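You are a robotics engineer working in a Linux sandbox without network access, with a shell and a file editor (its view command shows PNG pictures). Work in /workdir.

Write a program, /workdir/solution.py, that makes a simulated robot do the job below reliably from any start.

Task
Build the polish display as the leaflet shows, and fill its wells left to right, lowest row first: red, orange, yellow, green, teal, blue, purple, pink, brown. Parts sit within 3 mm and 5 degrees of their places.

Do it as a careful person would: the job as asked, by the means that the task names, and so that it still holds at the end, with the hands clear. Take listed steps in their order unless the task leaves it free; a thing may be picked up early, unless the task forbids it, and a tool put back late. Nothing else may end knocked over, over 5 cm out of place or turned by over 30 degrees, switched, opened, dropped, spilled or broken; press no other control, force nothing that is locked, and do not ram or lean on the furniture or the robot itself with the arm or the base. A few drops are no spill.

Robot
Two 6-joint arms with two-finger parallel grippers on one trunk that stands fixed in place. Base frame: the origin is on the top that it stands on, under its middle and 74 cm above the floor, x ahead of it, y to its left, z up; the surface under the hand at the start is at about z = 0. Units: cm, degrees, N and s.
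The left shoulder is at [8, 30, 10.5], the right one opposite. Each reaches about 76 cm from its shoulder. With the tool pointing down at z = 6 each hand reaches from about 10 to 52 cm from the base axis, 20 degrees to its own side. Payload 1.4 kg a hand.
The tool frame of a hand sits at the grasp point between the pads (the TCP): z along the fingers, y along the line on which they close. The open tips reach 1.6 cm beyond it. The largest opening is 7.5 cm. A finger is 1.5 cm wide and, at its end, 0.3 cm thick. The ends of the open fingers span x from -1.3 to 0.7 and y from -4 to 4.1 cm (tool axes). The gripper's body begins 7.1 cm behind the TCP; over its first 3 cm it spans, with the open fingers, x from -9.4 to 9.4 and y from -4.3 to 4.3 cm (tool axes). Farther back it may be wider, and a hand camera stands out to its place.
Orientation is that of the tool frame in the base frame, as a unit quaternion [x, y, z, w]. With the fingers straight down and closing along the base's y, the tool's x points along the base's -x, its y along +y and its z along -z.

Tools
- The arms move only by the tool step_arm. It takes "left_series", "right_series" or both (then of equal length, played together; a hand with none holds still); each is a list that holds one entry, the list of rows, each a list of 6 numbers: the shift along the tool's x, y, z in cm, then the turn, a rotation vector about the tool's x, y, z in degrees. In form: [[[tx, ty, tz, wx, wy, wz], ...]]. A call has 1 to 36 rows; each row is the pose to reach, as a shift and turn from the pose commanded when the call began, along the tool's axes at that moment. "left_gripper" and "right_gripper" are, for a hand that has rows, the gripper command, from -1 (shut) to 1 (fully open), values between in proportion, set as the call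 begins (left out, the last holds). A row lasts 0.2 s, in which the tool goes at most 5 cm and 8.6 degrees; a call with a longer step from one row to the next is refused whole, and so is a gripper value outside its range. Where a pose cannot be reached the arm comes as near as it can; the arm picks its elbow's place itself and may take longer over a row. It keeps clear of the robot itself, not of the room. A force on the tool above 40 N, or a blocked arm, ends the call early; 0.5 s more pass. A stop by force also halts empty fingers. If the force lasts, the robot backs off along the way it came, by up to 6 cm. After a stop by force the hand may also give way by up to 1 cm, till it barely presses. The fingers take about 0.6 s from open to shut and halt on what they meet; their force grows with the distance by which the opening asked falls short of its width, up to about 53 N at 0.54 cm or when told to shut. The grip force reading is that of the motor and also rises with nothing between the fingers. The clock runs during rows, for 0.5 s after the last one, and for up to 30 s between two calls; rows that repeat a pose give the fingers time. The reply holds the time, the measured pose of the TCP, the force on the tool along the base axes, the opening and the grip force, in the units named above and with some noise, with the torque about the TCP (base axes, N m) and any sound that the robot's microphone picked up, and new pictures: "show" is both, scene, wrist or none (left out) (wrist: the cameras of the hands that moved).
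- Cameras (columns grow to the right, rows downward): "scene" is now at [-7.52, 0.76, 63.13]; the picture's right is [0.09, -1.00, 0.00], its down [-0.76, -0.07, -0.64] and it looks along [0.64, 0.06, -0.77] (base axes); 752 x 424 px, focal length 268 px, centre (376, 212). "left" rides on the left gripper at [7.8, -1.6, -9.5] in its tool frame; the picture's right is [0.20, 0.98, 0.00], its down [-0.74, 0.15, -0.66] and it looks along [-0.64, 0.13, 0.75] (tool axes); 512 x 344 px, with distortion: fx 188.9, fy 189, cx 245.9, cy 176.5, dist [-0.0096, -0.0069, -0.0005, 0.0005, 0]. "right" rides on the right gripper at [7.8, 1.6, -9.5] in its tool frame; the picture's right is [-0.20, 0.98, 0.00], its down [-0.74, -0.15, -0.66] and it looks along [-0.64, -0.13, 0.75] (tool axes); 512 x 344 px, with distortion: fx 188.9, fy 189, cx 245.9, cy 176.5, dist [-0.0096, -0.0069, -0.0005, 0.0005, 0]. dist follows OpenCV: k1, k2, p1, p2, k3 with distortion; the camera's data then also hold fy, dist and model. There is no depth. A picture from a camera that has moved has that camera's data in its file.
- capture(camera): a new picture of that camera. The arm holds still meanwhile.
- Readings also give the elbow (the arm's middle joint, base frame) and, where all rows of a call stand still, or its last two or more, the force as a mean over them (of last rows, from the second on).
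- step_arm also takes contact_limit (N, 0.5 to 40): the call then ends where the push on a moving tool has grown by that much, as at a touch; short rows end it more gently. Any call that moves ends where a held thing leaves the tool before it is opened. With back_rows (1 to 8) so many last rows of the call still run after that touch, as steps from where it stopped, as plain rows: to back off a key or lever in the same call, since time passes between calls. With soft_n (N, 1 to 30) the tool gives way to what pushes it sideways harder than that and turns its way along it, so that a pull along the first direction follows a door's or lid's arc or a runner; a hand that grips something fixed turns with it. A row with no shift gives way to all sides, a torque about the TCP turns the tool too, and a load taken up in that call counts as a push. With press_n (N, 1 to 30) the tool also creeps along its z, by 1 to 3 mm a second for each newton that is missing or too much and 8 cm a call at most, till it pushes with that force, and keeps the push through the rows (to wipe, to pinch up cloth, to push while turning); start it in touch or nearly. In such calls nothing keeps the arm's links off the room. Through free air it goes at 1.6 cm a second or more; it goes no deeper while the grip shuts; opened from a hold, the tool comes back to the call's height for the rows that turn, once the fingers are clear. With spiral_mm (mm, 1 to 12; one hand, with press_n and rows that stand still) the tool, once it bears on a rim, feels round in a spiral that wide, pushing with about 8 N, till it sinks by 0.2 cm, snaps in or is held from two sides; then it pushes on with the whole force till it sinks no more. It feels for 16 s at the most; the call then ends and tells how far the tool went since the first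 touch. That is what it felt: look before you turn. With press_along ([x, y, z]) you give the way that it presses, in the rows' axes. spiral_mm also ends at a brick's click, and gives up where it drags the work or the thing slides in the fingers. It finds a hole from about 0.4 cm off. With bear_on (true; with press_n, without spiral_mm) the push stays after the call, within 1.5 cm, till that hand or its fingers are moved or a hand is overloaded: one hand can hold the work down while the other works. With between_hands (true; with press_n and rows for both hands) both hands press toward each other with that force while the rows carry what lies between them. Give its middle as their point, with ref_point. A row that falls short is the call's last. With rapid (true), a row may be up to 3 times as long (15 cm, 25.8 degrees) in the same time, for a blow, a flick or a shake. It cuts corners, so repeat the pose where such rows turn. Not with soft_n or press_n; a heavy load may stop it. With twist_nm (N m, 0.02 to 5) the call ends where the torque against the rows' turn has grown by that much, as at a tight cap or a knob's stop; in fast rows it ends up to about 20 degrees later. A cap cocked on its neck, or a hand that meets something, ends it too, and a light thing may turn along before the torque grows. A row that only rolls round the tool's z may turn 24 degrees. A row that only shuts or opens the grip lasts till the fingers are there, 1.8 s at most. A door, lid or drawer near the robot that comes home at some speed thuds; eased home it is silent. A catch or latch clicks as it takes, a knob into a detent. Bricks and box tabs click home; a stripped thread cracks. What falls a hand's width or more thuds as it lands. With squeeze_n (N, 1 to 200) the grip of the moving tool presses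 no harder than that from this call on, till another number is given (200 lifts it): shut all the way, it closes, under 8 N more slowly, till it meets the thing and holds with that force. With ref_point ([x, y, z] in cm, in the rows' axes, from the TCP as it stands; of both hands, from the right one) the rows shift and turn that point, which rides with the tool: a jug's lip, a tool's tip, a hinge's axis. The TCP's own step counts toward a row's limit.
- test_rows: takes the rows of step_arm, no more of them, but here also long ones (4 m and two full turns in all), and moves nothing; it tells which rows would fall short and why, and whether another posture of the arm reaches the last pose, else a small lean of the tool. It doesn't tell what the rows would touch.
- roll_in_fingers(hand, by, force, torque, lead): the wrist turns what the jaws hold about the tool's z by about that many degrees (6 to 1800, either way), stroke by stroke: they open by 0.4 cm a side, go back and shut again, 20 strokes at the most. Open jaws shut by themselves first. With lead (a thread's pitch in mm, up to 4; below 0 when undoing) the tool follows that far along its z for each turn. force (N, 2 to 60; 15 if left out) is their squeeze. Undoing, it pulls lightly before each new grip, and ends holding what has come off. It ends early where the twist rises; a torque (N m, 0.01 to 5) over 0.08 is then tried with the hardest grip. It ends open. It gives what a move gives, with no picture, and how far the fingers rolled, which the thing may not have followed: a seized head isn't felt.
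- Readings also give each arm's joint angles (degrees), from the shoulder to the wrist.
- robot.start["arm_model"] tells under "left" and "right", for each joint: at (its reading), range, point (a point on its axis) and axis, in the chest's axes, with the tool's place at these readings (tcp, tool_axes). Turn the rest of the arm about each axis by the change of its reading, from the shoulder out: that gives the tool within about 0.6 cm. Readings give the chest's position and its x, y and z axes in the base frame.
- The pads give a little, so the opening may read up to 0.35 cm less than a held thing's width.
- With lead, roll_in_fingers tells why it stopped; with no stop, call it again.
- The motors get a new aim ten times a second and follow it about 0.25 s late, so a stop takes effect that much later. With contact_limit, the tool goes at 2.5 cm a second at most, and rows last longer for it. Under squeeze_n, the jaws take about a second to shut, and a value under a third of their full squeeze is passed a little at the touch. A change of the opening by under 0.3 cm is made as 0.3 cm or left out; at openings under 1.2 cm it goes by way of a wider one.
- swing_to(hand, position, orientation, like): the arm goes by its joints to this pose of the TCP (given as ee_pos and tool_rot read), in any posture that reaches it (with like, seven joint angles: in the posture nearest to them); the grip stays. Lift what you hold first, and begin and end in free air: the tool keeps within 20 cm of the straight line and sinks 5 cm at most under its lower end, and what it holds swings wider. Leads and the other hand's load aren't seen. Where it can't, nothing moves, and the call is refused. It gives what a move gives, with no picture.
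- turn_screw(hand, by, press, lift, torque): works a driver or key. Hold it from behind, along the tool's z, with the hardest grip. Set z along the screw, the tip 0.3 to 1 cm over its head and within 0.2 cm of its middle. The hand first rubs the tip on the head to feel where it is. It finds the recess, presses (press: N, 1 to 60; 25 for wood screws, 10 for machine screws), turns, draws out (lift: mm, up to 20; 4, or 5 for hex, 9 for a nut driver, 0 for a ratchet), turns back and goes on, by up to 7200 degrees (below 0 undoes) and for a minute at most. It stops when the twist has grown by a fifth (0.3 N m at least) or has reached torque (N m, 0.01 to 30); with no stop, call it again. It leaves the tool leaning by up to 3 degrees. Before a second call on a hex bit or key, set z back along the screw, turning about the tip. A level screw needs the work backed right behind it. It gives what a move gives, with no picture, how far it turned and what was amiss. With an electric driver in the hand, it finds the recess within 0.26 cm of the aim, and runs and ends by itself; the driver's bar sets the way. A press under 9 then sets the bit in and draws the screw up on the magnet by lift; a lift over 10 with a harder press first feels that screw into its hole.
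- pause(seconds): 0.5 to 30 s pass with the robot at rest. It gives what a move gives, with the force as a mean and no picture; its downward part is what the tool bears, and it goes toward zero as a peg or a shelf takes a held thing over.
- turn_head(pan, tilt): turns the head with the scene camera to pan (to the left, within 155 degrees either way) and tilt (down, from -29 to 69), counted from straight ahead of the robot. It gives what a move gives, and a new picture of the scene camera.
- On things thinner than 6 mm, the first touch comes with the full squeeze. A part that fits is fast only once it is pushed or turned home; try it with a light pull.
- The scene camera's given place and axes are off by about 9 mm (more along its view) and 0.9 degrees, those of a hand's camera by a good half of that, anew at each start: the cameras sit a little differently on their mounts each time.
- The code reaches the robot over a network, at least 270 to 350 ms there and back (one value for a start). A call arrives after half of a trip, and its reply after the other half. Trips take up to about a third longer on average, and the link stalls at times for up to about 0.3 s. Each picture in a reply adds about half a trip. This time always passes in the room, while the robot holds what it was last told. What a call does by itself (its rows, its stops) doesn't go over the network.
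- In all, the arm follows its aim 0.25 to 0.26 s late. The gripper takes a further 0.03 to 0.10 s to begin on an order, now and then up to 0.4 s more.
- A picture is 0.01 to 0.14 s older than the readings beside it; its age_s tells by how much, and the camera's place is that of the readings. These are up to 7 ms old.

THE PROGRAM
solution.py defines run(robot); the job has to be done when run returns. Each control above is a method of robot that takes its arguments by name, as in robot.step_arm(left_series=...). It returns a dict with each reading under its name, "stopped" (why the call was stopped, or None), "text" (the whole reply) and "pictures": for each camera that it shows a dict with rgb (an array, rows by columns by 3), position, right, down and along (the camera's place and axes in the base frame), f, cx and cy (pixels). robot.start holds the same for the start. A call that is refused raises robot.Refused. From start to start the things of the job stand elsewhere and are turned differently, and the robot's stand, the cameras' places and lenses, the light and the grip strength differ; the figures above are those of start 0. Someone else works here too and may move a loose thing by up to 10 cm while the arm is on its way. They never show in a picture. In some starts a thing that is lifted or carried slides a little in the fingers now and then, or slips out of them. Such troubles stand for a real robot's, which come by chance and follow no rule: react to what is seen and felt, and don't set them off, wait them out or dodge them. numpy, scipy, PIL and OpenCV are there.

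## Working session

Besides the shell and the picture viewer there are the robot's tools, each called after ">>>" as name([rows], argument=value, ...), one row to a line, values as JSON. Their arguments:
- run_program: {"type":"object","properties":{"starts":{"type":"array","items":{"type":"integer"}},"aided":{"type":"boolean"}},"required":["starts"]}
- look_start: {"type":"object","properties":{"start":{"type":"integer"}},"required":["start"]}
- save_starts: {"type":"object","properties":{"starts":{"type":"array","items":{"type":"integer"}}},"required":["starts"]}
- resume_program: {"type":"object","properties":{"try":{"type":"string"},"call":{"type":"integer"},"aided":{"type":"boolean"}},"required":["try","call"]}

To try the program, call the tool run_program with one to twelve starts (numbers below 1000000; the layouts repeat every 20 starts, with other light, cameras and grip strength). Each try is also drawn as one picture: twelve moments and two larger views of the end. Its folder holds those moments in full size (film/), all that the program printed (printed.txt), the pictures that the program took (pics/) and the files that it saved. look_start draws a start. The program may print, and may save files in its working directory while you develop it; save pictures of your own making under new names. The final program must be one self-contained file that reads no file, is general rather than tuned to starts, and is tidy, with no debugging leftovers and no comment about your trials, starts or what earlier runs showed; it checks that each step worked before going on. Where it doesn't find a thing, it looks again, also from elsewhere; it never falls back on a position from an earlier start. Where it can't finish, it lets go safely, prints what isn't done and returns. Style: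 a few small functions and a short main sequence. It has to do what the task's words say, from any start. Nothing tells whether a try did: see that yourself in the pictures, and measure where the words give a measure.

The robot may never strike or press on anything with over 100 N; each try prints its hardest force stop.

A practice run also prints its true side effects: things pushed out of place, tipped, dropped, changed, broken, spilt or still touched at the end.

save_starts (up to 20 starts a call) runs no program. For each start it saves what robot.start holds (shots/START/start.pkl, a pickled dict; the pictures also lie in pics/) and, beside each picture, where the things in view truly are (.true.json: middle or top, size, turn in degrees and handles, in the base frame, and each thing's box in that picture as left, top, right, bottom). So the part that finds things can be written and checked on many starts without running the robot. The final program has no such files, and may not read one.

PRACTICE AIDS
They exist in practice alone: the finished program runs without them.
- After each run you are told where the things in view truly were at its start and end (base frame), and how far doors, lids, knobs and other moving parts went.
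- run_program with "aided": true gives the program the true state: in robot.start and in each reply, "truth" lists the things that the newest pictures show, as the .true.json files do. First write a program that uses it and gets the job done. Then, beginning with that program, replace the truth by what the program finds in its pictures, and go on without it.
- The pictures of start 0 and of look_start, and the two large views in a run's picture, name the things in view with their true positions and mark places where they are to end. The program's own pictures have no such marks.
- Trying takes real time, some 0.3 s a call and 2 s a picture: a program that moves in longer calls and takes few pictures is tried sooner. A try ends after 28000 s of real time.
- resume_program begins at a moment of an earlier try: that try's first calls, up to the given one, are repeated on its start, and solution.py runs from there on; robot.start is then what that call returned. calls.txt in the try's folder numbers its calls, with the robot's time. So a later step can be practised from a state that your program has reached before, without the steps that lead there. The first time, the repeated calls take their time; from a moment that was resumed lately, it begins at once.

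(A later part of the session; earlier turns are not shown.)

```bash
cd /workdir; cat dev/src/50_robot.py dev/src/60_plan.py
```

```text
# ---------------------------------------------------------------- the robot and what it sees

UNCHARTED = {PANELS: box((24, 60), (-70, 80), (0, 21)), BOTTLES: box((17, 60), (-70, 80), (0, 6))}  # where unfound ones may stand
SEEN = .45  # the share of a thing's edges that must be found
# The sudden moves that a thing may make: in the fingers, each with a swing about y, and on the table for the foot and a loose thing.
SLIDES = [(spread((.3, .15, .3), (1, 3, 1)), 0)] + [(spread((.9, .03, .9), (.5, 10, .5)), swing) for swing in (0, 28, -28)]
PUSHES = {False: [spread((.7, .7, .02), (0, 0, 2.5))], True: [spread(.5, (2, 2, 4)), spread((1.8, 1.8, .1), (0, 0, 10))]}


def moved_edges(edges, T):
    return np.c_[apply(T, edges[:, :3]), edges[:, 3:6] @ T[:3, :3].T, edges[:, 6:9] @ T[:3, :3].T, edges[:, 9:]]


class Trouble(Exception):
    """A step that didn't work."""


class Arm(Hand):
    def __init__(self, world, name, side):
        super().__init__(world.ground, side)
        self.world, self.name, self.held, self.grip = world, name, None, None
        self.mount = Frame(self, CAMERA_MOUNT[side], spread(.38, .4))
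        self.camera = Frame(self.mount, np.eye(4), spread(0, 0))
        self.read(world.robot.start)
        self.command, self.free_moves, self.pressing, self.aligned = self.reading, 1, False, False

    def read(self, reply):
        self.take(pose(Rotation.from_quat(reply[self.name + '_tool_rot']).as_matrix(), reply[self.name + '_ee_pos']))
        self.opening = reply[self.name + '_width']
        if self.held and self.opening < self.grip['width'] - .55:
            thing = self.release()
            self.world.lose(thing)
            thing.hint[2] = 2
            thing.reset(self.world.ground, NOWHERE, spread(0, 0))

    def bodies(self, frames, opening):
        return hand_bodies(frames[6], opening, self.side) + [(body, frames[k]) for k, body in LINK_BODIES.items()]

    def solids(self, joints=None, opening=None):
        return np.vstack([body.planes @ inv(T) for body, T in self.bodies(self.frames(joints), opening or self.opening)])

    def blinds(self, joints, margin):
        """The solids of the arm that can get in its own camera's way."""
        return grown(np.delete(self.solids(joints), CAMERA_SOLIDS, 0), margin)

    def hold(self, thing, grip):
        """Notes that the pads have shut on a thing."""
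        thing.attach(self)
        self.held, self.grip = thing, grip.copy()
        self.align(spread((.05, .4, .05), (4, .7, 4) if grip['flat'] else 2.5))

    def align(self, deviations):
        """Notes that the held thing may have moved by so much, but lies midway between the pads and lined up with them."""
        self.held.loosen(deviations, self.pose())
        self.filter.tie(self, self.held, self.grip['pose'], np.diag(spread((9, .05, 9), (.5, 90, .5) if self.grip['flat'] else 90) ** 2))

    def release(self):
        thing, self.held = self.held, None
        if thing.parent is self:
            thing.attach(self.world.ground)
        return thing

    def step(self, readings, pressing, options):
        """One call of step_arm through poses as the motors read them; tells whether it got through."""
        rows, held = [(to_step(inv(self.command) @ T) / spread(1, 1)).tolist() for T in readings], self.held
        reply = self.world.take(self.world.robot.step_arm(**{self.name + '_series': [rows]}, **options))
        through = not reply['stopped'] and apart(readings[-1], self.reading)[0] < 1.5
        if pressing or self.pressing:
            # An arm that presses on something bends by more than its motors tell.
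            self.shake(np.zeros(6), 4 if pressing else 1)
        moved, self.command, self.pressing = readings[-1] is not self.command, readings[-1], pressing
        if not through:
            self.command, self.free_moves = self.reading, 0
        elif moved and not pressing:
            # The tool comes to rest a little off its command, and differently each time.
            self.free_moves += 1
            miss = to_step(inv(self.command) @ self.reading)
            self.command = self.command @ to_pose(miss * max(.2, 1 / self.free_moves, 1 - .2 / max(norm(miss[:3]), .2)))
        if held and not self.held:
            raise Trouble(f'the {held.name} slipped out of the fingers')
        return through

    def play(self, joints, pressing=False, **options):
        """Takes the arm through true joint angles; tells whether it got through."""
        keys = [self.command, *self.readings_at(joints)]
        readings = [T for pair in zip(keys, keys[1:]) for T in between(*pair, 4.5, 8)]
        return all(self.step(readings[first:first + 36], pressing, options) for first in range(0, len(readings), 36))

    def follow(self, tools, **options):
        """Takes the tool through true poses."""
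        return self.play(self.solve(np.array(tools)), **options)

    def move(self, tool, **options):
        """Takes the tool straight to a true pose."""
        return self.follow(between(self.pose(), tool), **options)

    def gripper(self, opening):
        return {self.name + '_gripper': float(np.clip(2 * opening / FULL_OPENING - 1, -1, 1))}

    def set_opening(self, opening):
        self.step([self.command] * 2, self.pressing, self.gripper(opening))


class World:
    def __init__(self, robot):
        self.robot, self.filter, self.things, self.surveying, self.stale = robot, Filter(), [], False, True
        self.ground, self.neck = Known(self.filter), Known(self.filter)
        self.furniture, self.walls = [planes(corners(POLE))], []
        self.head = Frame(self.neck, np.eye(4), spread((.5, .5, .8), .6))
        self.left, self.right = self.arms = Arm(self, 'left', 1), Arm(self, 'right', -1)
        self.take(robot.start)

    def add(self, name, kind, *tones):
        self.things.append(Thing(self.ground, name, kind, tones))
        return self.things[-1]

    def found(self):
        return [thing for thing in self.things if thing.found]

    def lose(self, thing):
        thing.found, thing.tumbled, thing.hint, self.stale = False, thing.kind.loose and not self.surveying, thing.middle(), True

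    def take(self, reply):
        """Takes in the readings and pictures of a reply."""
        self.pictures = {}
        for arm in self.arms:
            if arm.name + '_ee_pos' in reply:
                arm.read(reply)
        for arm in self.arms:
            if arm.name in reply['pictures']:
                arm.camera.reset(arm.mount, np.eye(4), spread(.02, .07))
                solids = np.vstack([arm.blinds(None, .1), grown(self.other(arm).solids(), .4)])
                self.pictures[arm] = arm.lens = Picture(reply['pictures'][arm.name], arm.camera, solids)
        if 'scene' in reply['pictures']:
            data = reply['pictures']['scene']
            self.neck.place = pose(Rotation.from_matrix(np.c_[data['right'], data['down'], data['along']]).as_matrix(), data['position'])
            self.pictures[self.head] = Picture(data, self.head, grown(np.vstack([arm.solids() for arm in self.arms]), 1))
        return reply

    def other(self, arm):
        return self.right if arm is self.left else self.left

    def solids(self, without=(), floor=TRAY_TOP):
        """The table, the furniture and the things that no hand holds."""
        skip = (*without, *(arm.held for arm in self.arms))
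        table = planes(corners(box(400, 400, (-30, floor))))
        unfound = {thing.kind for thing in self.things if not thing.found and self.surveying and self.foot.found}
        zones = [planes(corners(zone)) for kind, zone in UNCHARTED.items() if kind in unfound]
        return np.vstack([[table] + self.walls + zones + self.furniture] + [thing.solids() for thing in self.things if thing not in skip])

    def fit(self, picture, frame, edges, tones, least=SEEN):
        """Finds edges that ride on a frame in the picture and corrects the estimate; gives the share found."""
        if len(edges) < 15:
            return 0
        guess, derivative, covariance = self.filter.relation(frame, picture.camera)
        share, information, vector = EdgeFit(picture, edges, tones, guess, covariance).best()
        if share > least:
            # However many edges there are, shading leaves a bias of some tenths of a pixel, and more where many are missing.
            middle = edges[:, :3].mean(0)
            bias = norm(apply(guess, middle)) * (.2 + 2.5 * max(0, .8 - share)) / picture.focal[0]
            lever = adjoint(shift(*middle))
            floor = lever @ np.diag(spread(bias, bias / norm(edges[:, :3].std(0)) / DEG) ** 2) @ lever.T
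            soften = inv(np.eye(6) + information @ floor)
            self.filter.correct(derivative, soften @ information, soften @ vector)
        return share

    def edges_in_view(self, picture, thing):
        T, camera = thing.pose(), picture.camera.pose()
        edges = seen_edges(thing.shape, apply(inv(T), camera[:3, 3]))
        edges = edges[picture.contains(apply(inv(camera) @ T, edges[:, :3]))]
        others = [grown(other.solids(), .1 if other.parent is self.ground else -.05) for other in self.found() if other is not thing]
        return edges[~hidden(camera[:3, 3], apply(T, edges[:, :3]), np.vstack(others + [picture.robot()]))] if len(edges) else edges

    def views(self, things):
        """Each thing's edges in each of the newest pictures, those that show most clearly first."""
        views = [(picture, thing, self.edges_in_view(picture, thing)) for picture in self.pictures.values() for thing in things]
        return sorted((view for view in views if len(view[2]) >= 15), key=lambda view: -len(view[2]) * (.2 if view[1] is self.foot else 1))

    def match(self, things):
        """Fits things to the newest pictures; gives the share of their edges that were found, and how many should show."""
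        views = self.views(things)
        count = sum(len(edges) for _, _, edges in views)
        return sum(self.fit(picture, thing, edges, thing.tones) * len(edges) for picture, thing, edges in views) / (count + 8), count

    def clashes(self, thing):
        """Whether a thing is taken to be where another of its kind is: a found one, or a missing bottle by its colour."""
        points, pictures = apply(thing.pose(), thing.shape.balls[:, :3]), [view[0] for view in self.views([thing])]
        shown = thing.kind is BOTTLES and pictures and bottle_colour(pictures, thing.pose())
        return any((distances(points, other.solids()).min(0) < .3).mean() > .2 if other.found else other.tones[0] == shown
                   for other in self.things if other.kind is thing.kind and other is not thing)

    def jumps(self, thing, good):
        """Other poses that a thing may have on its parent, each with its doubt, the axes of that, and the share below which it is tried."""
        if thing.parent in self.arms:
            can_spin = not thing.parent.grip['flat']
            jumps = [(turn(Y, swing) @ thing.local, jump, thing.parent.pose(), SEEN if swing else good) for jump, swing in SLIDES]
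        else:
            can_spin = thing.kind is BOTTLES and thing.parent is self.ground and thing.pose()[2, 2] > .9
            jumps = [(thing.local, jump, shift(*thing.middle()), good) for jump in PUSHES[thing.kind.loose]]
        return jumps + [(thing.local @ turn(Z, spin), spread(.2, (1, 1, 10)), thing.pose(), good) for spin in (30, -30) if can_spin]

    def track(self, thing, riders=(), good=.7):
        """Like match(), for a thing that may have been pushed aside, with what rides on it, or have slid in the fingers."""
        before, jumps = self.filter.save(), self.jumps(thing, good)
        (share, count), best = self.match([thing, *riders]), self.filter.save()
        needed, shown = max(share + .1, .4 + .6 * share, .5), .8 * count
        for local, jump, axes, below in jumps:
            if share >= below or count < 30:
                continue
            self.filter.restore(before)
            thing.local = local
            swung = self.filter.save()
            fits = [EdgeFit(picture, moved_edges(edges, inv(thing.pose()) @ part.pose()), part.tones, inv(picture.camera.pose()) @ thing.pose(), None)
                    for picture, part, edges in self.views([thing, *riders])]
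            for step in likely_steps(fits, thing.doubt(jump, axes))[:2] if fits else ():
                self.filter.restore(swung)
                thing.loosen(np.minimum(jump, spread(.3, 3)), axes)
                thing.nudge(step)
                moved = self.match([thing, *riders])
                if moved[0] * min(1, moved[1] / shown) > needed and not self.clashes(thing):
                    (share, count), best, needed = moved, self.filter.save(), moved[0]
        self.filter.restore(best)
        return share, count

    def observe(self, target=None, good=.7):
        """Fits the display, a target and its neighbours to the newest pictures, or with no target all things."""
        if self.foot.found:
            share, count = self.track(self.foot, [part for part in self.display()[1:] if part is not target], .55)
            if target and share < .4 and count > 150 and self.display() == [self.foot]:
                self.lose(self.foot)
        for thing in self.found():
            is_near = not target or target.parent is self.ground and norm(thing.middle() - target.middle()) < 15
            if is_near and thing.kind.loose and thing.seat is None and thing is not target:
                share, count = self.track(thing, good=.5)
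                if share < .2 and count > 60 and thing.parent is self.ground:
                    self.lose(thing)
        return target and self.track(target, good=good)

    def look(self, arms, target=None, good=.7):
        """Takes pictures with the hands' cameras, once the arms have come to rest, and observes."""
        self.take(self.robot.step_arm(**{arm.name + '_series': [[[0.] * 6] * 2] for arm in arms}, show='wrist'))
        return self.observe(target, good)

    def display(self):
        """The foot and the parts on it, but for the bottles."""
        return [self.foot] + [thing for thing in self.things if thing.seat is not None and thing.kind is not BOTTLES]

    def calibrate(self, arm):
        """Finds how the hand's camera sits, from the open fingers in its newest picture."""
        return self.fit(self.pictures[arm], arm, finger_edges(arm.opening), ('black',), .8)


# ---------------------------------------------------------------- planning

REST = {side: np.array([20. * side, -25, -15, -35, 0, 0]) for side in (1, -1)}


def distances(points, solids):
    """How far points lie outside solids, at least; solids are (..., 6, 4) and points (..., n, 3)."""
    return (points @ np.swapaxes(solids[..., :3], -1, -2) + solids[..., None, :, 3]).max(-1)


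def clearance(bodies, solids, enough=3.):
    """For bodies, each with an array of poses, the room left to the solids at each pose."""
    room = np.full(len(bodies[0][1]), float(enough))
    for body, poses in bodies:
        points, radii = body.balls[:, :3], body.balls[:, 3]
        middle = points.mean(0)
        rough = distances(poses[:, :3] @ np.r_[middle, 1], solids) - (norm(points - middle, axis=1) + radii).max()
        solid, at = np.nonzero(rough < np.minimum(room, enough))
        for i in range(0, len(at), 500):
            near = (solids[solid[i:i + 500]] @ poses[at[i:i + 500]]).astype(np.float32)
            fine = (near @ np.c_[points, np.ones(len(points))].T.astype(np.float32)).max(1) - radii
            np.minimum.at(room, at[i:i + 500], fine.min(1))
    return room


def room_at(arm, joints, solids, opening, load=None, enough=3.):
    """The room that an arm has at a series of joint angles, to solids and to itself; load is a shape and its pose in the hand."""
    frames = arm.frames(joints)
    bodies = arm.bodies(frames, opening) + ([(load[0], frames[6] @ load[1])] if load else [])
    # The upper arm's place is surer and its shape is generous, so it needs less room.
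    room = np.minimum(clearance(bodies[:4] + bodies[6:], solids, enough), 3 * clearance(bodies[5:6], solids, enough / 3))
    for k, link in OWN_LINKS.items():
        ends = [(body, inv(frames[k]) @ T) for body, T in bodies[:4] + bodies[7:]]
        room = np.min([room, clearance(ends[:2], link, enough), clearance(ends[2:], link, enough) + .9], axis=0)
    return room


def surroundings(arm, floor=TRAY_TOP):
    """All that an arm must keep clear of as things stand."""
    other = arm.world.other(arm)
    return np.vstack([arm.world.solids(floor=floor), other.solids()] + ([other.held.solids()] if other.held else []))


def obstacles(arm, without=(), floor=TRAY_TOP):
    """All that an arm must keep clear of once the other has made way."""
    return np.vstack([arm.world.solids(without, floor), arm.world.other(arm).solids(REST[-arm.side], FULL_OPENING)])


def load_of(arm):
    return arm.held and (arm.held.shape, arm.held.local)


def sweep(arm, start, goal, cm):
    """Joint angles from start to goal, in steps in which no part of the hand goes much farther than cm."""
    tools = arm.frames(np.linspace(start, goal, 7))[6]
    tips = apply(tools, [(0, 0, 8), (9, 0, -10), (-9, 0, -10), (0, 10, 0)])
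    return np.linspace(start, goal, int(6 * norm(np.diff(tips, axis=0), axis=-1).max() / cm) + 2)


def find_route(arm, goal, opening, margin, slide):
    """Joint angles between which the arm can go straight, from where it is to the goal; None if none are found.
    The held thing clears all even if it slides down by so much, and the room asked for shrinks toward the two ends."""
    start, solids, load = arm.true_joints(), surroundings(arm), load_of(arm)
    ends = np.array([start, goal])
    end_room, end_places = room_at(arm, ends, solids, opening, load), arm.frames(ends)[6][:, :3, 3]

    def room_below(joints):
        return clearance([(load[0], shift(z=-slide) @ arm.frames(joints)[6] @ load[1])], solids, .6)

    def is_free(a, b):
        joints = sweep(arm, a, b, 1.6)
        away = norm(arm.frames(joints)[6][:, None, :3, 3] - end_places, axis=-1)
        if slide and (room_below(joints) < np.minimum(.5, (room_below(ends) - .3 + .4 * away).min(1))).any():
            return False
        need = np.minimum(margin, (end_room - .25 + .12 * away).min(1))
        return arm.joint_room(joints).min() >= min(0, arm.joint_room(start)) and all(
            (room_at(arm, joints[k::3], solids, opening, load, margin + .1) >= need[k::3]).all() for k in range(min(3, len(joints))))

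    def shorten(route):
        last = next(k for k in range(len(route) - 1, 0, -1) if k == 1 or is_free(route[0], route[k]))
        return [route[0]] + (shorten(route[last:]) if last < len(route) - 1 else [route[-1]])

    if end_room[1] < -.2:
        return None
    if is_free(start, goal):
        return [start, goal]
    trees = [[start]], [[goal]]
    for attempt in range(600):
        own, other = trees[attempt % 2], trees[1 - attempt % 2]
        branch = own[RANDOM.integers(len(own))]
        tool = arm.frames(branch[-1])[6]
        if attempt % 6 < 4:
            stride = RANDOM.choice((.2, .5, 1))
            step = RANDOM.normal(size=6) * spread(0, 12) - (0, 0, 2, 0, 0, 0)
            via = arm.solve(shift(*RANDOM.normal((-2, 0, 6), 4) * stride) @ tool @ to_pose(step * stride))
        else:
            via = branch[-1] + RANDOM.uniform(0, .6) * (other[0][0] - branch[-1]) + RANDOM.normal((0, -8, -12, 0, 0, 0), 12)
        if arm.joint_room(via) > 2 and is_free(branch[-1], via):
            own.append(branch + [via])
            for partner in sorted(other, key=lambda b: norm(b[-1] - via))[:2]:
                if is_free(via, partner[-1]):
                    return shorten((own[-1] + partner[::-1])[::-1 if attempt % 2 else 1])
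    return None


def make_way(arm, solids):
    """Sends an idle arm to its rest if it is near solids."""
    if not arm.held and room_at(arm, arm.true_joints()[None], solids, arm.opening, enough=4)[0] < 3.9:
        travel(arm, REST[arm.side])


def try_route(arm, goal, opening=None):
    """Takes the arm through free air to true joint angles; tells whether it got there."""
    widest = max(arm.opening, opening or 0)
    demands = [(2.5, 3.5), (1.2, 2)] * bool(arm.held) + [(2.5, 0), (1.2, 0), (.6, 0)]
    route = next(filter(None, (find_route(arm, goal, widest, *demand) for demand in demands)), [])
    for a, b in zip(route, route[1:]):
        share = np.linspace(0, 1, len(sweep(arm, a, b, 3.)) + int(np.abs(b - a).max() / 10) + 1)[1:, None]
        if not arm.play(a + (b - a) * (share + share * share * (3 - 2 * share)) / 2, **arm.gripper(opening) if opening else {}):
            if arm.held:
                arm.world.lose(arm.held)
                raise Trouble(f'the {arm.held.name} met something on the way')
            return False
    return bool(route)


def travel(arm, goal, opening=None):
    """Takes the arm to true joint angles, if need be after sending the other arm to its rest."""
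    other = arm.world.other(arm)
    if arm.joint_room(goal) < 0:
        raise Trouble(f'out of reach for the {arm.name} arm')
    if not (try_route(arm, goal, opening) or (other.held or try_route(other, REST[other.side])) and try_route(arm, goal, opening)):
        raise Trouble(f'no free way for the {arm.name} arm')


def view_doubt(arm, joints, targets, solids, point):
    """How unsure one picture from these joint angles would leave things near a point; targets are shapes with their poses."""
    camera, lens = arm.frames(joints)[6] @ CAMERA_MOUNT[arm.side], arm.lens
    solids = np.vstack([solids, arm.blinds(joints, .6)])
    doubt = 0
    for shape, T in targets:
        edges = seen_edges(shape, apply(inv(T), camera[:3, 3]))[::2]
        edges = edges[lens.contains(apply(inv(camera) @ T, edges[:, :3]), 20)]
        others = [other.planes @ inv(U) for other, U in targets if U is not T]
        edges = edges[~hidden(camera[:3, 3], apply(T, edges[:, :3]), np.vstack([solids] + [grown(o, -.05) for o in others]))]
        _, normals, derivative = EdgeFit(lens, edges, (), inv(camera) @ T, None).lay(np.zeros(6))
        rows = np.einsum('ni,nij->nj', normals, derivative) @ adjoint(shift(*apply(inv(T), point)))
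        doubt += np.diag(inv(rows.T @ rows + np.diag(spread(.5, 3) ** -2.))) @ (1, 1, 1, 20, 20, 20)
    return doubt


def viewpoints(arm, point, near, far, n=4000):
    """Random joint angles at which the hand's camera has a point in the part of its picture that the hand leaves free."""
    way = unit(RANDOM.normal(size=(n, 3)))
    way[:, 2] = -np.abs(way[:, 2])
    right = unit(np.cross(Z, way) + RANDOM.normal(size=(n, 3)) * .4)
    down = unit(np.cross(way, right))
    cameras = shift(*(point - way * RANDOM.uniform(near, far, (n, 1))).T)
    cameras[:, :3, :3] = np.stack([np.cross(down, way), down, way], -1)
    cameras = cameras @ turn(Y, RANDOM.uniform(-25, 25, n)) @ turn(X, RANDOM.uniform(-32, -15, n))
    joints = arm.solve(cameras @ inv(CAMERA_MOUNT[arm.side]))
    return joints[arm.joint_room(joints) > 4]


def find_view(arm, targets, point, solids):
    """The joint angles from which the hand's camera best sees shapes at their poses, near a point; None if there are none."""
    joints = np.vstack([arm.true_joints(), viewpoints(arm, point, 15, 45)])
    blocking = np.vstack([solids] + [shape.planes @ inv(T) for shape, T in targets])
    joints = joints[room_at(arm, joints, blocking, arm.opening, enough=3.) > 2.9][:60]
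    return min(joints, default=None, key=lambda q: view_doubt(arm, q, targets, solids, point) * (1 + norm(q - arm.true_joints()) / 300))
```

```bash
cd /workdir; cat dev/src/65_grips.py dev/src/70_skills.py
```

```text
# ---------------------------------------------------------------- choosing grips

APPROACH = shift(z=-np.array([0, .9, 1.8, 2.7, 3.5, 4.7, 6, 7.5, 9]))  # the way between a grip and its stand-off
# The stages of a handover: how far back the taking hand is and the gap beside its pads, and the same for the giving hand.
HANDOVER = [(back, FINGER_GAP, 0, 0) for back in (9, 4.5, 2, 0)] + [(0, 0, 0, 0)] + [(0, 0, back, FINGER_GAP) for back in (0, 2, 4.5)]


def within_reach(arm, series, needed):
    """Series of tool poses, each cut short, after the needed ones, where the arm reaches no farther."""
    for k in range(needed, series.shape[-3]):
        reached = arm.joint_room(arm.solve(series[..., k, :, :])) > 5
        series[..., k, :, :] = np.where(reached[..., None, None], series[..., k, :, :], series[..., k - 1, :, :])
    return series


def approach(arm, tools, needed=5):
    return within_reach(arm, tools[..., None, :, :] @ APPROACH, needed)


def lift(arm, tools, heights=(2.6, 4)):
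    """Poses above the tools; close to the arm's base they also lie farther out, away from the upper arm."""
    out = (tools - arm.stand.pose())[..., None, :3, 3] * (1, 1, 0)
    steps = np.array(heights)[:, None] * (Z + .5 * unit(out) * (norm(out, axis=-1, keepdims=True) < 12))
    return within_reach(arm, shift(*np.moveaxis(steps, -1, 0)) @ tools[..., None, :, :], 1)


def strain(arm, tools, openings, solids, least=.15, degrees=3.):
    """The cost of candidates, each a series of tool poses; infinite where one is out of reach or has too little room."""
    joints = arm.solve(tools)
    openings, slack = np.broadcast_to(openings, joints.shape[:2]), arm.joint_room(joints).min(1)
    room = np.where(slack > degrees, 1.5, -9.)
    for k in range(tools.shape[1]):
        ok = room > least
        if ok.any():
            room[ok] = np.minimum(room[ok], room_at(arm, joints[ok, k], solids, openings[ok, k], enough=1.5))
    twist = ((joints[:, 0, 4:] / 80) ** 2).sum(1)
    return np.where(room > least, .6 / np.maximum(room - least + .3, .3) + 8 / np.maximum(slack, 3) + twist, np.inf)


def picking_costs(arm, thing, grips, gap):
    tools, openings = thing.pose() @ grips['pose'], grips['width'] + 2 * gap
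    way = approach(arm, tools)
    cost = strain(arm, way, openings[:, None], obstacles(arm, floor=min(TRAY_TOP, thing.lowest()) + .1), gap - .55)
    ok = cost < np.inf
    cost[ok] += strain(arm, lift(arm, tools[ok]), grips['width'][ok, None], obstacles(arm, [thing]), gap - .55) / 4
    # Better a long approach, and fingers that stay above the trays.
    cost -= 3 * clearance(hand_bodies(tools, openings, arm.side), planes(corners(box(400, 400, (-9, TRAY_TOP))))[None], .4)
    return cost + 3 - .2 * norm(way[:, -1, :3, 3] - tools[:, :3, 3], axis=1) + grips['carrying']


def inserting_costs(arm, thing, grips, seat, allowance=0.):
    """The cost of putting a thing on its seat, for each grip and each of its ways in."""
    own = clearance(hand_bodies(grips['pose'], grips['width'] + 2 * RELEASE_GAP, arm.side), thing.shape.planes)
    ways = arm.world.foot.pose() @ seat @ thing.kind.ways
    cost = np.full((len(grips), len(ways)), np.inf)
    grip, way = np.nonzero(np.tile((own > .15 - allowance) & (grips['inserting'] < np.inf), (len(ways), 1)).T)
    for k in range(ways.shape[1]):
        reached = arm.joint_room(arm.solve(ways[way, k] @ grips['pose'][grip])) > 3 - 10 * allowance
        grip, way = grip[reached], way[reached]
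    keys = ways[way] @ grips['pose'][grip, None]
    retreat = approach(arm, keys[:, -1], 3 if thing.kind is SHELVES else 5)
    tools = np.concatenate([retreat, keys[:, thing.kind.stops], lift(arm, keys[:, 0], (0, 1.5))], 1)
    widths = grips['width'][grip, None] + 2 * RELEASE_GAP * (np.arange(tools.shape[1]) < len(APPROACH))
    cost[grip, way] = strain(arm, tools, widths, obstacles(arm, [thing]), thing.kind.room - allowance, 3 - 10 * allowance)
    if thing.kind is HEADERS:
        # The arm is stiffer at the end near its wrist, so that end should dip first.
        cost[grip, way] += .3 * ((keys[:, 1] - keys[:, -1]) @ inv(TOOL))[:, 2, 3]
    return cost + grips['inserting'][:, None]


def find_handover(giver, held, thing, costs):
    """Where the giver, with the grip held, can pass a thing to the other hand in one of the cheapest of its grips.
    Gives the giver's joint angles and the other hand's grip."""
    world, taker = giver.world, giver.world.other(giver)
    order = np.argsort(costs)[:min(300, np.isfinite(costs).sum())]
    grips, costs, room = thing.kind.grips[order], costs[order], 1.5
    for back, gap, retreat, release in HANDOVER if len(order) else ():
        bodies = hand_bodies(held['pose'] @ shift(z=-retreat), held['width'] + 2 * release, giver.side)
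        solids = np.vstack([body.planes @ inv(T) for body, T in bodies] + [thing.shape.planes] * (gap > 0))
        room = np.minimum(room, clearance(hand_bodies(grips['pose'] @ shift(z=-back), grips['width'] + 2 * gap, taker.side), solids, 1.5))
    fits = room > (.2 if giver.held else .35)
    if not np.any(fits) or not len(order):
        return None
    grips, costs = grips[fits][:60], (costs + .6 / np.maximum(room, .1))[fits][:60]
    tools = shift(*RANDOM.uniform((16, -14, 12), (40, 14, 34), (5000, 3)).T)
    tools[:, :3, :3] = Rotation.from_quat(RANDOM.normal(size=(5000, 4))).as_matrix()
    tools = tools[giver.joint_room(giver.solve(tools)) > 8][:500]
    places = tools @ inv(held['pose'])
    slack = np.minimum(taker.joint_room(taker.solve(places[:, None] @ grips['pose'])), giver.joint_room(giver.solve(tools))[:, None])
    total = np.where(slack > 8, costs + 10 / np.maximum(slack, 8) + .04 * tools[:, 2:3, 3], np.inf)
    total[clearance([(thing.shape, places)], world.solids([thing])) < 2.9] = np.inf
    best = np.argsort(total, axis=None)[:min(400, np.isfinite(total).sum())]
    where, which = np.unravel_index(best, total.shape)
    takes, widths = places[where, None] @ grips['pose'][which, None] @ APPROACH, grips['width'][which, None] + 2 * FINGER_GAP
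    free = strain(giver, tools[where, None] @ APPROACH[::4], held['width'] + 2 * FINGER_GAP, world.solids([thing]), 1.4)
    free += strain(taker, takes, widths, world.solids([thing]), 1.4)
    for k in np.flatnonzero(free < np.inf)[:40]:
        joints = giver.solve(tools[where[k]])
        if strain(taker, takes[k:k + 1], widths[k], giver.solids(joints, held['width']), .3)[0] < np.inf:
            return joints, grips[which[k]]
    return None


def plan_handover(giver, held, thing, inserting, twice=True):
    """A handover after which the thing can be put in, or else can be handed back so that it can."""
    taker = giver.world.other(giver)
    plan = find_handover(giver, held, thing, inserting[taker])
    for _ in range(6 if twice and not plan else 0):
        via = find_handover(giver, held, thing, thing.kind.grips['carrying'] + RANDOM.uniform(0, 4, len(thing.kind.grips)))
        if via and find_handover(taker, via[1], thing, inserting[giver]):
            return via
    return plan


def inserting_table(world, thing, seat):
    """For each arm, the cost of each grip for putting a thing on a seat; with no seat, any grip will do."""
    grips = thing.kind.grips
    return {arm: np.zeros(len(grips)) if seat is None else inserting_costs(arm, thing, grips, seat).min(1) for arm in world.arms}


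def plan_pick(world, thing, seat, gap=FINGER_GAP):
    """The arm and the grip with which to pick a thing up, where it can the same that put it in; None if no grip fits."""
    grips, inserting = thing.kind.grips.copy(), inserting_table(world, thing, seat)
    picking = np.array([picking_costs(arm, thing, grips, gap) for arm in world.arms])
    grips['gap'] = gap
    picking += RANDOM.uniform(0, .05 + thing.misses, picking.shape)
    total = picking + [inserting[arm] for arm in world.arms]
    if total.min() < np.inf:
        side, index = np.unravel_index(total.argmin(), total.shape)
        return world.arms[side], grips[index]
    best = np.argsort(picking, axis=None)[:np.isfinite(picking).sum()]
    for twice, candidates in ((False, best[:150]), (True, best[:30:3])):
        for side, index in zip(*np.unravel_index(candidates, picking.shape)):
            if plan_handover(world.arms[side], grips[index], thing, inserting, twice):
                return world.arms[side], grips[index]
    return None


def find_blocker(world, thing, seat, gap, kinds):
    """A loose thing of some kinds that has to go before a grip fits a thing; None if there is none."""
    others = [other for other in world.found() if other.kind in kinds and other.seat is None and other is not thing]
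    before, blocker = world.filter.save(), None
    for other in sorted(others, key=lambda other: clearance([(other.shape, other.pose()[None])], thing.solids(), 99)[0])[:5]:
        other.local = NOWHERE
        if plan_pick(world, thing, seat, gap):
            blocker = other
            break
    world.filter.restore(before)
    return blocker


def plan_fetch(world, thing, seat, gap, kinds, depth=2):
    """What to pick up to get at a thing, with the arm and the grip: the thing itself, or one of some kinds that is in the way."""
    plan = plan_pick(world, thing, seat, gap)
    if plan:
        return thing, *plan
    blocker = depth and find_blocker(world, thing, seat, gap, kinds)
    return blocker and plan_fetch(world, blocker, None, gap, kinds, depth - 1)
# ---------------------------------------------------------------- handling the parts

def creep(arm, tool, thing, least):
    """Takes the open hand straight to a pose at a thing, if the way is free, and stops at a touch."""
    joints = arm.solve(np.array(between(arm.pose(), tool)))
    solids = surroundings(arm, min(TRAY_TOP, thing.lowest()))
    room = room_at(arm, np.vstack([arm.true_joints(), joints]), solids, arm.opening)
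    if arm.joint_room(joints).min() < 0 or room.min() < min(room[0] - .1, least):
        raise Trouble(f'that grip no longer fits the {thing.name}')
    arm.play(joints, contact_limit=12)


def close_in(arm, thing, grip):
    """Brings the open fingers round a thing, checking on the way that it is still there, and shuts them."""
    world, way = arm.world, arm.solve(approach(arm, thing.pose() @ grip['pose']))
    make_way(world.other(arm), np.vstack([arm.solids(joints) for joints in way[::4]]))
    travel(arm, way[-1], grip['width'] + 2 * grip['gap'])
    stand_off = arm.pose()
    try:
        for step in range(5):
            share, count = world.look(world.arms if thing.parent in world.arms else [arm], thing)
            if share < (.35 if step < 2 else .2) and count > 30:
                world.lose(thing)
                raise Trouble(f'the {thing.name} is not where it was')
            tool = thing.pose() @ grip['pose']
            if step == 4 or apart(arm.pose(), tool)[0] < .15:
                break
            creep(arm, tool @ APPROACH[0 if step else 4], thing, grip['gap'] - .8)
        if apart(arm.pose(), tool)[0] > .5:
            raise Trouble(f'the fingers met something at the {thing.name}')
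        arm.set_opening(0)
        if not -.45 < arm.opening - grip['width'] < .25:
            arm.set_opening(max(arm.opening, grip['width']) + 2 * grip['gap'])
            raise Trouble(f'the fingers missed the {thing.name}')
    except Trouble:
        arm.move(stand_off)
        raise


def lift_off(arm):
    """Lifts the held thing; if it is cocked on the display it is levelled first, or it would jam and take other parts along."""
    thing, tool = arm.held, arm.pose()
    tilt = np.cross(thing.pose()[:3, 2], Z)
    if thing.lowest() > FOOT_TOP and thing.pose()[2, 2] > .98:
        level = about(thing.middle(), to_pose(np.r_[0, 0, 10 * norm(tilt), tilt])) @ tool
        if arm.joint_room(arm.solve(level)) > 0:
            arm.follow(between(tool, level, .3, 1), pressing=arm.pressing)
    if not arm.move(lift(arm, arm.pose(), (2, 2.7, 4))[-1]):
        raise Trouble(f'the {thing.name} is stuck')


def pick(thing, arm, grip):
    close_in(arm, thing, grip)
    if thing.kind is PANELS and thing.pose()[2, 2] > .9 and not thing.tumbled:
        arm.world.furniture.append(planes(apply(thing.pose(), corners(RACK))))
    arm.hold(thing, grip)
    lift_off(arm)


def let_go(arm, room):
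    arm.release()
    arm.set_opening(arm.grip['width'] + 2 * room)
    arm.move(approach(arm, arm.pose())[-1])


def put_down(arm, n=8000):
    """Sets the held thing on a free spot, as near to the front of the foot and as upright as the grip allows.
    One that is lost from sight may hang lower than it seems, so it is carried high."""
    world, thing = arm.world, arm.held
    heights = (2.6, 4) if thing.found else (2.6, 4, 7, 10, 13, 16)
    travel(world.other(arm), REST[-arm.side])
    if not thing.found:
        arm.move(lift(arm, arm.pose(), heights)[-1])
    (x, y), slant = RANDOM.normal(size=(2, n)) * ((4,), (10,)), np.maximum(RANDOM.uniform(-90, 60, n), 0)
    rests = np.array(thing.kind.rests)[RANDOM.integers(len(thing.kind.rests), size=n)]
    yaws = turn(Z, RANDOM.uniform(0, 360, (2, n)))
    places = world.foot.pose() @ shift(x - 18, y) @ yaws[0] @ turn(X, slant) @ yaws[1] @ rests
    places[:, 2, 3] -= apply(places, np.vstack([corners(b) for b in thing.shape.boxes]))[..., 2].min(1)
    tools = places @ inv(thing.local)
    cost = strain(arm, np.concatenate([approach(arm, tools), lift(arm, tools, heights)], 1), arm.opening + 2 * FINGER_GAP, obstacles(arm, floor=0), 0)
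    cost[clearance([(thing.shape, places)], obstacles(arm, floor=-9)) < 1] = np.inf
    best = (cost + .3 * np.hypot(x, y) + slant + 20 * (slant > 0) - 5 * places[:, 2, 2]).argmin()
    if cost[best] == np.inf:
        raise Trouble(f'no room to put the {thing.name} down')
    travel(arm, arm.solve(lift(arm, tools[best], heights)[-1]))
    world.look([arm], thing)
    arm.move(shift(z=-.2) @ places[best] @ inv(thing.local), contact_limit=10)
    thing.loosen(spread(.2, 2))
    let_go(arm, FINGER_GAP)
    if slant[best] or not thing.found:
        world.lose(thing)


def hole_darkness(arm, underside, n=60000):
    """Shows a face of the held bar to the head's camera; tells by what share it is darker where the holes would be than
    beside them, or None if it can't be shown."""
    world, thing, eye = arm.world, arm.held, arm.world.head.pose()[:3, 3]
    spots = apply(underside, [[(0, y + off, 0) for off in np.arange(-2, 2.1, .2)] for y in (-SLOT_Y, SLOT_Y)])
    joints = RANDOM.uniform(JOINT_LOW, JOINT_HIGH, (n, 6))
    faces = arm.frames(joints)[6] @ thing.local @ underside
    facing = (unit(faces[:, :3, 3] - eye) * faces[:, :3, 2]).sum(1)
    joints = joints[(facing > .75) & (norm(faces[:, :3, 3] - (24, 0, 28), axis=1) < 20) & (arm.joint_room(joints) > 5)]
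    joints = joints[room_at(arm, joints, obstacles(arm), arm.opening, load_of(arm)) > 2.9]

    def in_view(q):
        points = apply(arm.frames(q)[6] @ thing.local, spots)
        return points[~hidden(eye, points.reshape(-1, 3), grown(arm.solids(q), .3)).reshape(2, -1).any(1)]

    if not len(joints):
        return None
    travel(world.other(arm), REST[-arm.side])
    travel(arm, max(joints, key=lambda q: len(in_view(q)) - norm(q - arm.true_joints()) / 200))
    x, y, _ = thing.middle() - eye
    picture, points = overview(world, np.arctan2(y, x) / DEG), in_view(arm.true_joints())
    if not len(points):
        return None
    light = sample(picture.rgb.max(2), picture.project(apply(inv(picture.camera.pose()), points)))
    return 1 - (light[:, 4:-4] / np.minimum(light[:, :-8], light[:, 8:])).min(1).mean()


def find_underside(arm):
    """Finds out which way up a bar is held that may have tumbled."""
    thing, scores = arm.held, []
    rolls = about(thing.shape.middle, turn(Y, LIKE_ROLLS[thing.kind]))
    for roll in rolls:
        darkness = hole_darkness(arm, roll)
        scores.append(.3 if darkness is None else darkness)
        if scores[-1] > .4:
            break
    roll = rolls[np.argmax(scores)]
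    thing.reset(arm, thing.local @ roll, spread(.15, 1.5))
    arm.grip['pose'], thing.tumbled = inv(roll) @ arm.grip['pose'], False


def hand_over(giver, joints, grip):
    thing, taker = giver.held, giver.world.other(giver)
    make_way(taker, np.vstack([giver.solids(joints), thing.shape.planes @ inv(giver.frames(joints)[6] @ thing.local)]))
    travel(giver, joints)
    close_in(taker, thing, grip)
    taker.hold(thing, grip)
    let_go(giver, FINGER_GAP)


def site(world, seat):
    """Where a seat is now: the display sways a little, so it goes by the parts that carry the seat."""
    seated = world.display()[1:]
    carriers = [thing for thing in seated if thing.kind is SHELVES and norm(thing.seat[[0, 2], 3] - seat[[0, 2], 3]) < 1]
    carriers = carriers or [thing for thing in seated if thing.kind is PANELS and seat[2, 3] > FOOT_TOP]
    offsets = [apply(thing.local @ inv(thing.seat), seat[:3, 3]) - seat[:3, 3] for thing in carriers]
    return world.foot.pose() @ shift(*np.mean(offsets or [(0, 0, 0)], axis=0)) @ seat


def misfit(world, thing, seat):
    """How far a thing's underside is off a seat, sideways and upward, and by how many degrees it is turned."""
    errors = inv(site(world, seat)) @ thing.pose() @ turn(Z, np.arange(0, 360, thing.kind.span))
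    error = errors[errors[:, 0, 0].argmax()]
    base = corners(thing.shape.bounds)[::2]
    moves = apply(error, base) - base
    return norm(moves[:, :2], axis=1).max(), moves[:, 2].max(), apart(error, np.eye(4))[1]


def watch(arm, thing, place, keep_clear):
    """Brings an idle arm's camera to where it sees a thing at a place, and the display."""
    world = arm.world
    marks = sorted(world.display()[1:], key=lambda part: norm(part.middle() - place[:3, 3]))[:2] or [world.foot]
    targets = [(thing.shape, place)] + [(t.shape, t.pose()) for t in marks]
    view = find_view(arm, targets, place[:3, 3], np.vstack([world.solids(marks + [thing]), grown(keep_clear, .5)]))
    if view is not None:
        travel(arm, view)


def line_up(arm, seat, way):
    """Brings the held thing to the beginning of a way into a seat, under the eyes of both hands."""
    world, thing = arm.world, arm.held
    first, dipped, last = site(world, seat) @ way[[0, 1, -1]]
    hover = arm.solve(lift(arm, first @ inv(thing.local), (0, 1.5))[-1])
    swept = np.vstack([arm.solids(hover), arm.solids(arm.solve(last @ inv(thing.local)))])
    make_way(world.other(arm), np.vstack([swept, thing.shape.planes @ inv(first)]))
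    travel(arm, hover)
    watch(world.other(arm), thing, dipped, swept)
    arm.align(spread((.2, .05, .2), (1, 2, 1)))
    gripped, seen = thing.local, False
    for step in range(5):
        seen |= world.look(world.arms, thing)[0] > SEEN
        if not world.foot.found:
            raise Trouble('the foot is not where it was')
        if apart(gripped, thing.local)[1] > 10:
            raise Trouble(f'the {thing.name} slid in the fingers')
        tool = site(world, seat) @ way[0] @ inv(thing.local)
        if seen and (step == 4 or step and apart(arm.pose(), tool)[0] < .13):
            return
        arm.move(tool)
    world.lose(thing)
    raise Trouble(f'the {thing.name} is not in the fingers as expected')


def work_in(arm, seat, way):
    """Presses the held thing along a way into a seat, and looks at it."""
    world, thing = arm.world, arm.held
    nudge = shift(*RANDOM.normal(size=2) * min(.1, .05 * thing.misses))
    keys = site(world, seat) @ nudge @ way @ inv(thing.local)
    arm.follow([T for pair in zip(keys, keys[1:]) for T in between(*pair, .25, 1.5)], pressing=True, contact_limit=25)
    for part in world.display()[1:]:
        part.loosen(spread((0, .1, 0), (.5, 0, 0)) if part.kind is PANELS else spread((0, .15, 0), 0))
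    thing.loosen(spread((.15, .03, .15), (1.5, 2.5, 1.5)), arm.pose())
    return world.look(world.arms, thing)[0]


def insert(arm, seat, way):
    """Works the held thing into its seat, and lets go once it is in."""
    world, thing = arm.world, arm.held
    line_up(arm, seat, way)
    work_in(arm, seat, way)
    sideways, upward, _ = misfit(world, thing, seat)
    if sideways > .8 or upward > .55 + max(0, way[-1, 2, 3]):
        lift_off(arm)
        raise Trouble(f'the {thing.name} did not go in')
    let_go(arm, RELEASE_GAP)
    for part in world.display()[1:]:
        part.reset(world.foot, part.seat, seated_doubt(part))
    confirm(world, thing, seat)


def confirm(world, thing, seat):
    """Checks that a thing sits on its seat, and takes it to be there from now on."""
    thing.reset(world.foot, inv(world.foot.pose()) @ site(world, seat), spread(.06, .4))
    for arm, needed in zip((None, *world.arms), (.6, .58, .52)):
        if arm:
            watch(arm, thing, thing.pose(), world.other(arm).solids())
        share = world.look(world.arms, thing, good=.9)[0]
        sideways, upward, degrees = misfit(world, thing, seat)
        if share > needed and max(sideways, upward) < .28 and degrees < 4:
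            thing.seat = seat
            return thing.reset(world.foot, seat, seated_doubt(thing))
    thing.attach(world.ground)
    if share <= needed:
        world.lose(thing)
    raise Trouble(f'the {thing.name} does not sit right')


def seated_doubt(thing):
    return spread((.03, .03, .02), (.3, .05, .15)) if thing.kind is PANELS else spread((.04, .04 + .005 * thing.seat[2, 3], .02), .3)


def fetch(world, thing, seat):
    """Picks a thing up, or else one that is in its way."""
    plan = plan_fetch(world, thing, seat, FINGER_GAP, [BOTTLES]) or plan_fetch(world, thing, seat, TIGHT_GAP, [BOTTLES, SHELVES, RAILS, HEADERS])
    if not plan:
        raise Trouble(f'no grip fits the {thing.name}')
    pick(*plan)
    if plan[0] is not thing:
        raise Trouble(f'the {plan[0].name} has to make way for the {thing.name}')


def advance(world, thing, seat):
    """Takes the next step toward getting a thing on its seat."""
    arm = thing.parent
    if arm not in world.arms:
        fell_home = thing.hint is not None and norm(thing.hint - apply(site(world, seat), thing.shape.middle)) < 1.2
        thing.hint = None
        return confirm(world, thing, seat) if fell_home else fetch(world, thing, seat)
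    if thing.tumbled and thing.kind in LIKE_ROLLS:
        return find_underside(arm)
    held = np.array([arm.grip], GRIP)
    held['pose'] = inv(thing.local)
    costs = inserting_costs(arm, thing, held, seat, .2)[0]
    if costs.min() < np.inf:
        return insert(arm, seat, thing.kind.ways[(costs + RANDOM.uniform(0, thing.misses, len(costs))).argmin()])
    plan = plan_handover(arm, held[0], thing, inserting_table(world, thing, seat))
    if plan:
        return hand_over(arm, *plan)
    put_down(arm)
    raise Trouble(f'that grip cannot bring the {thing.name} to its seat')
```

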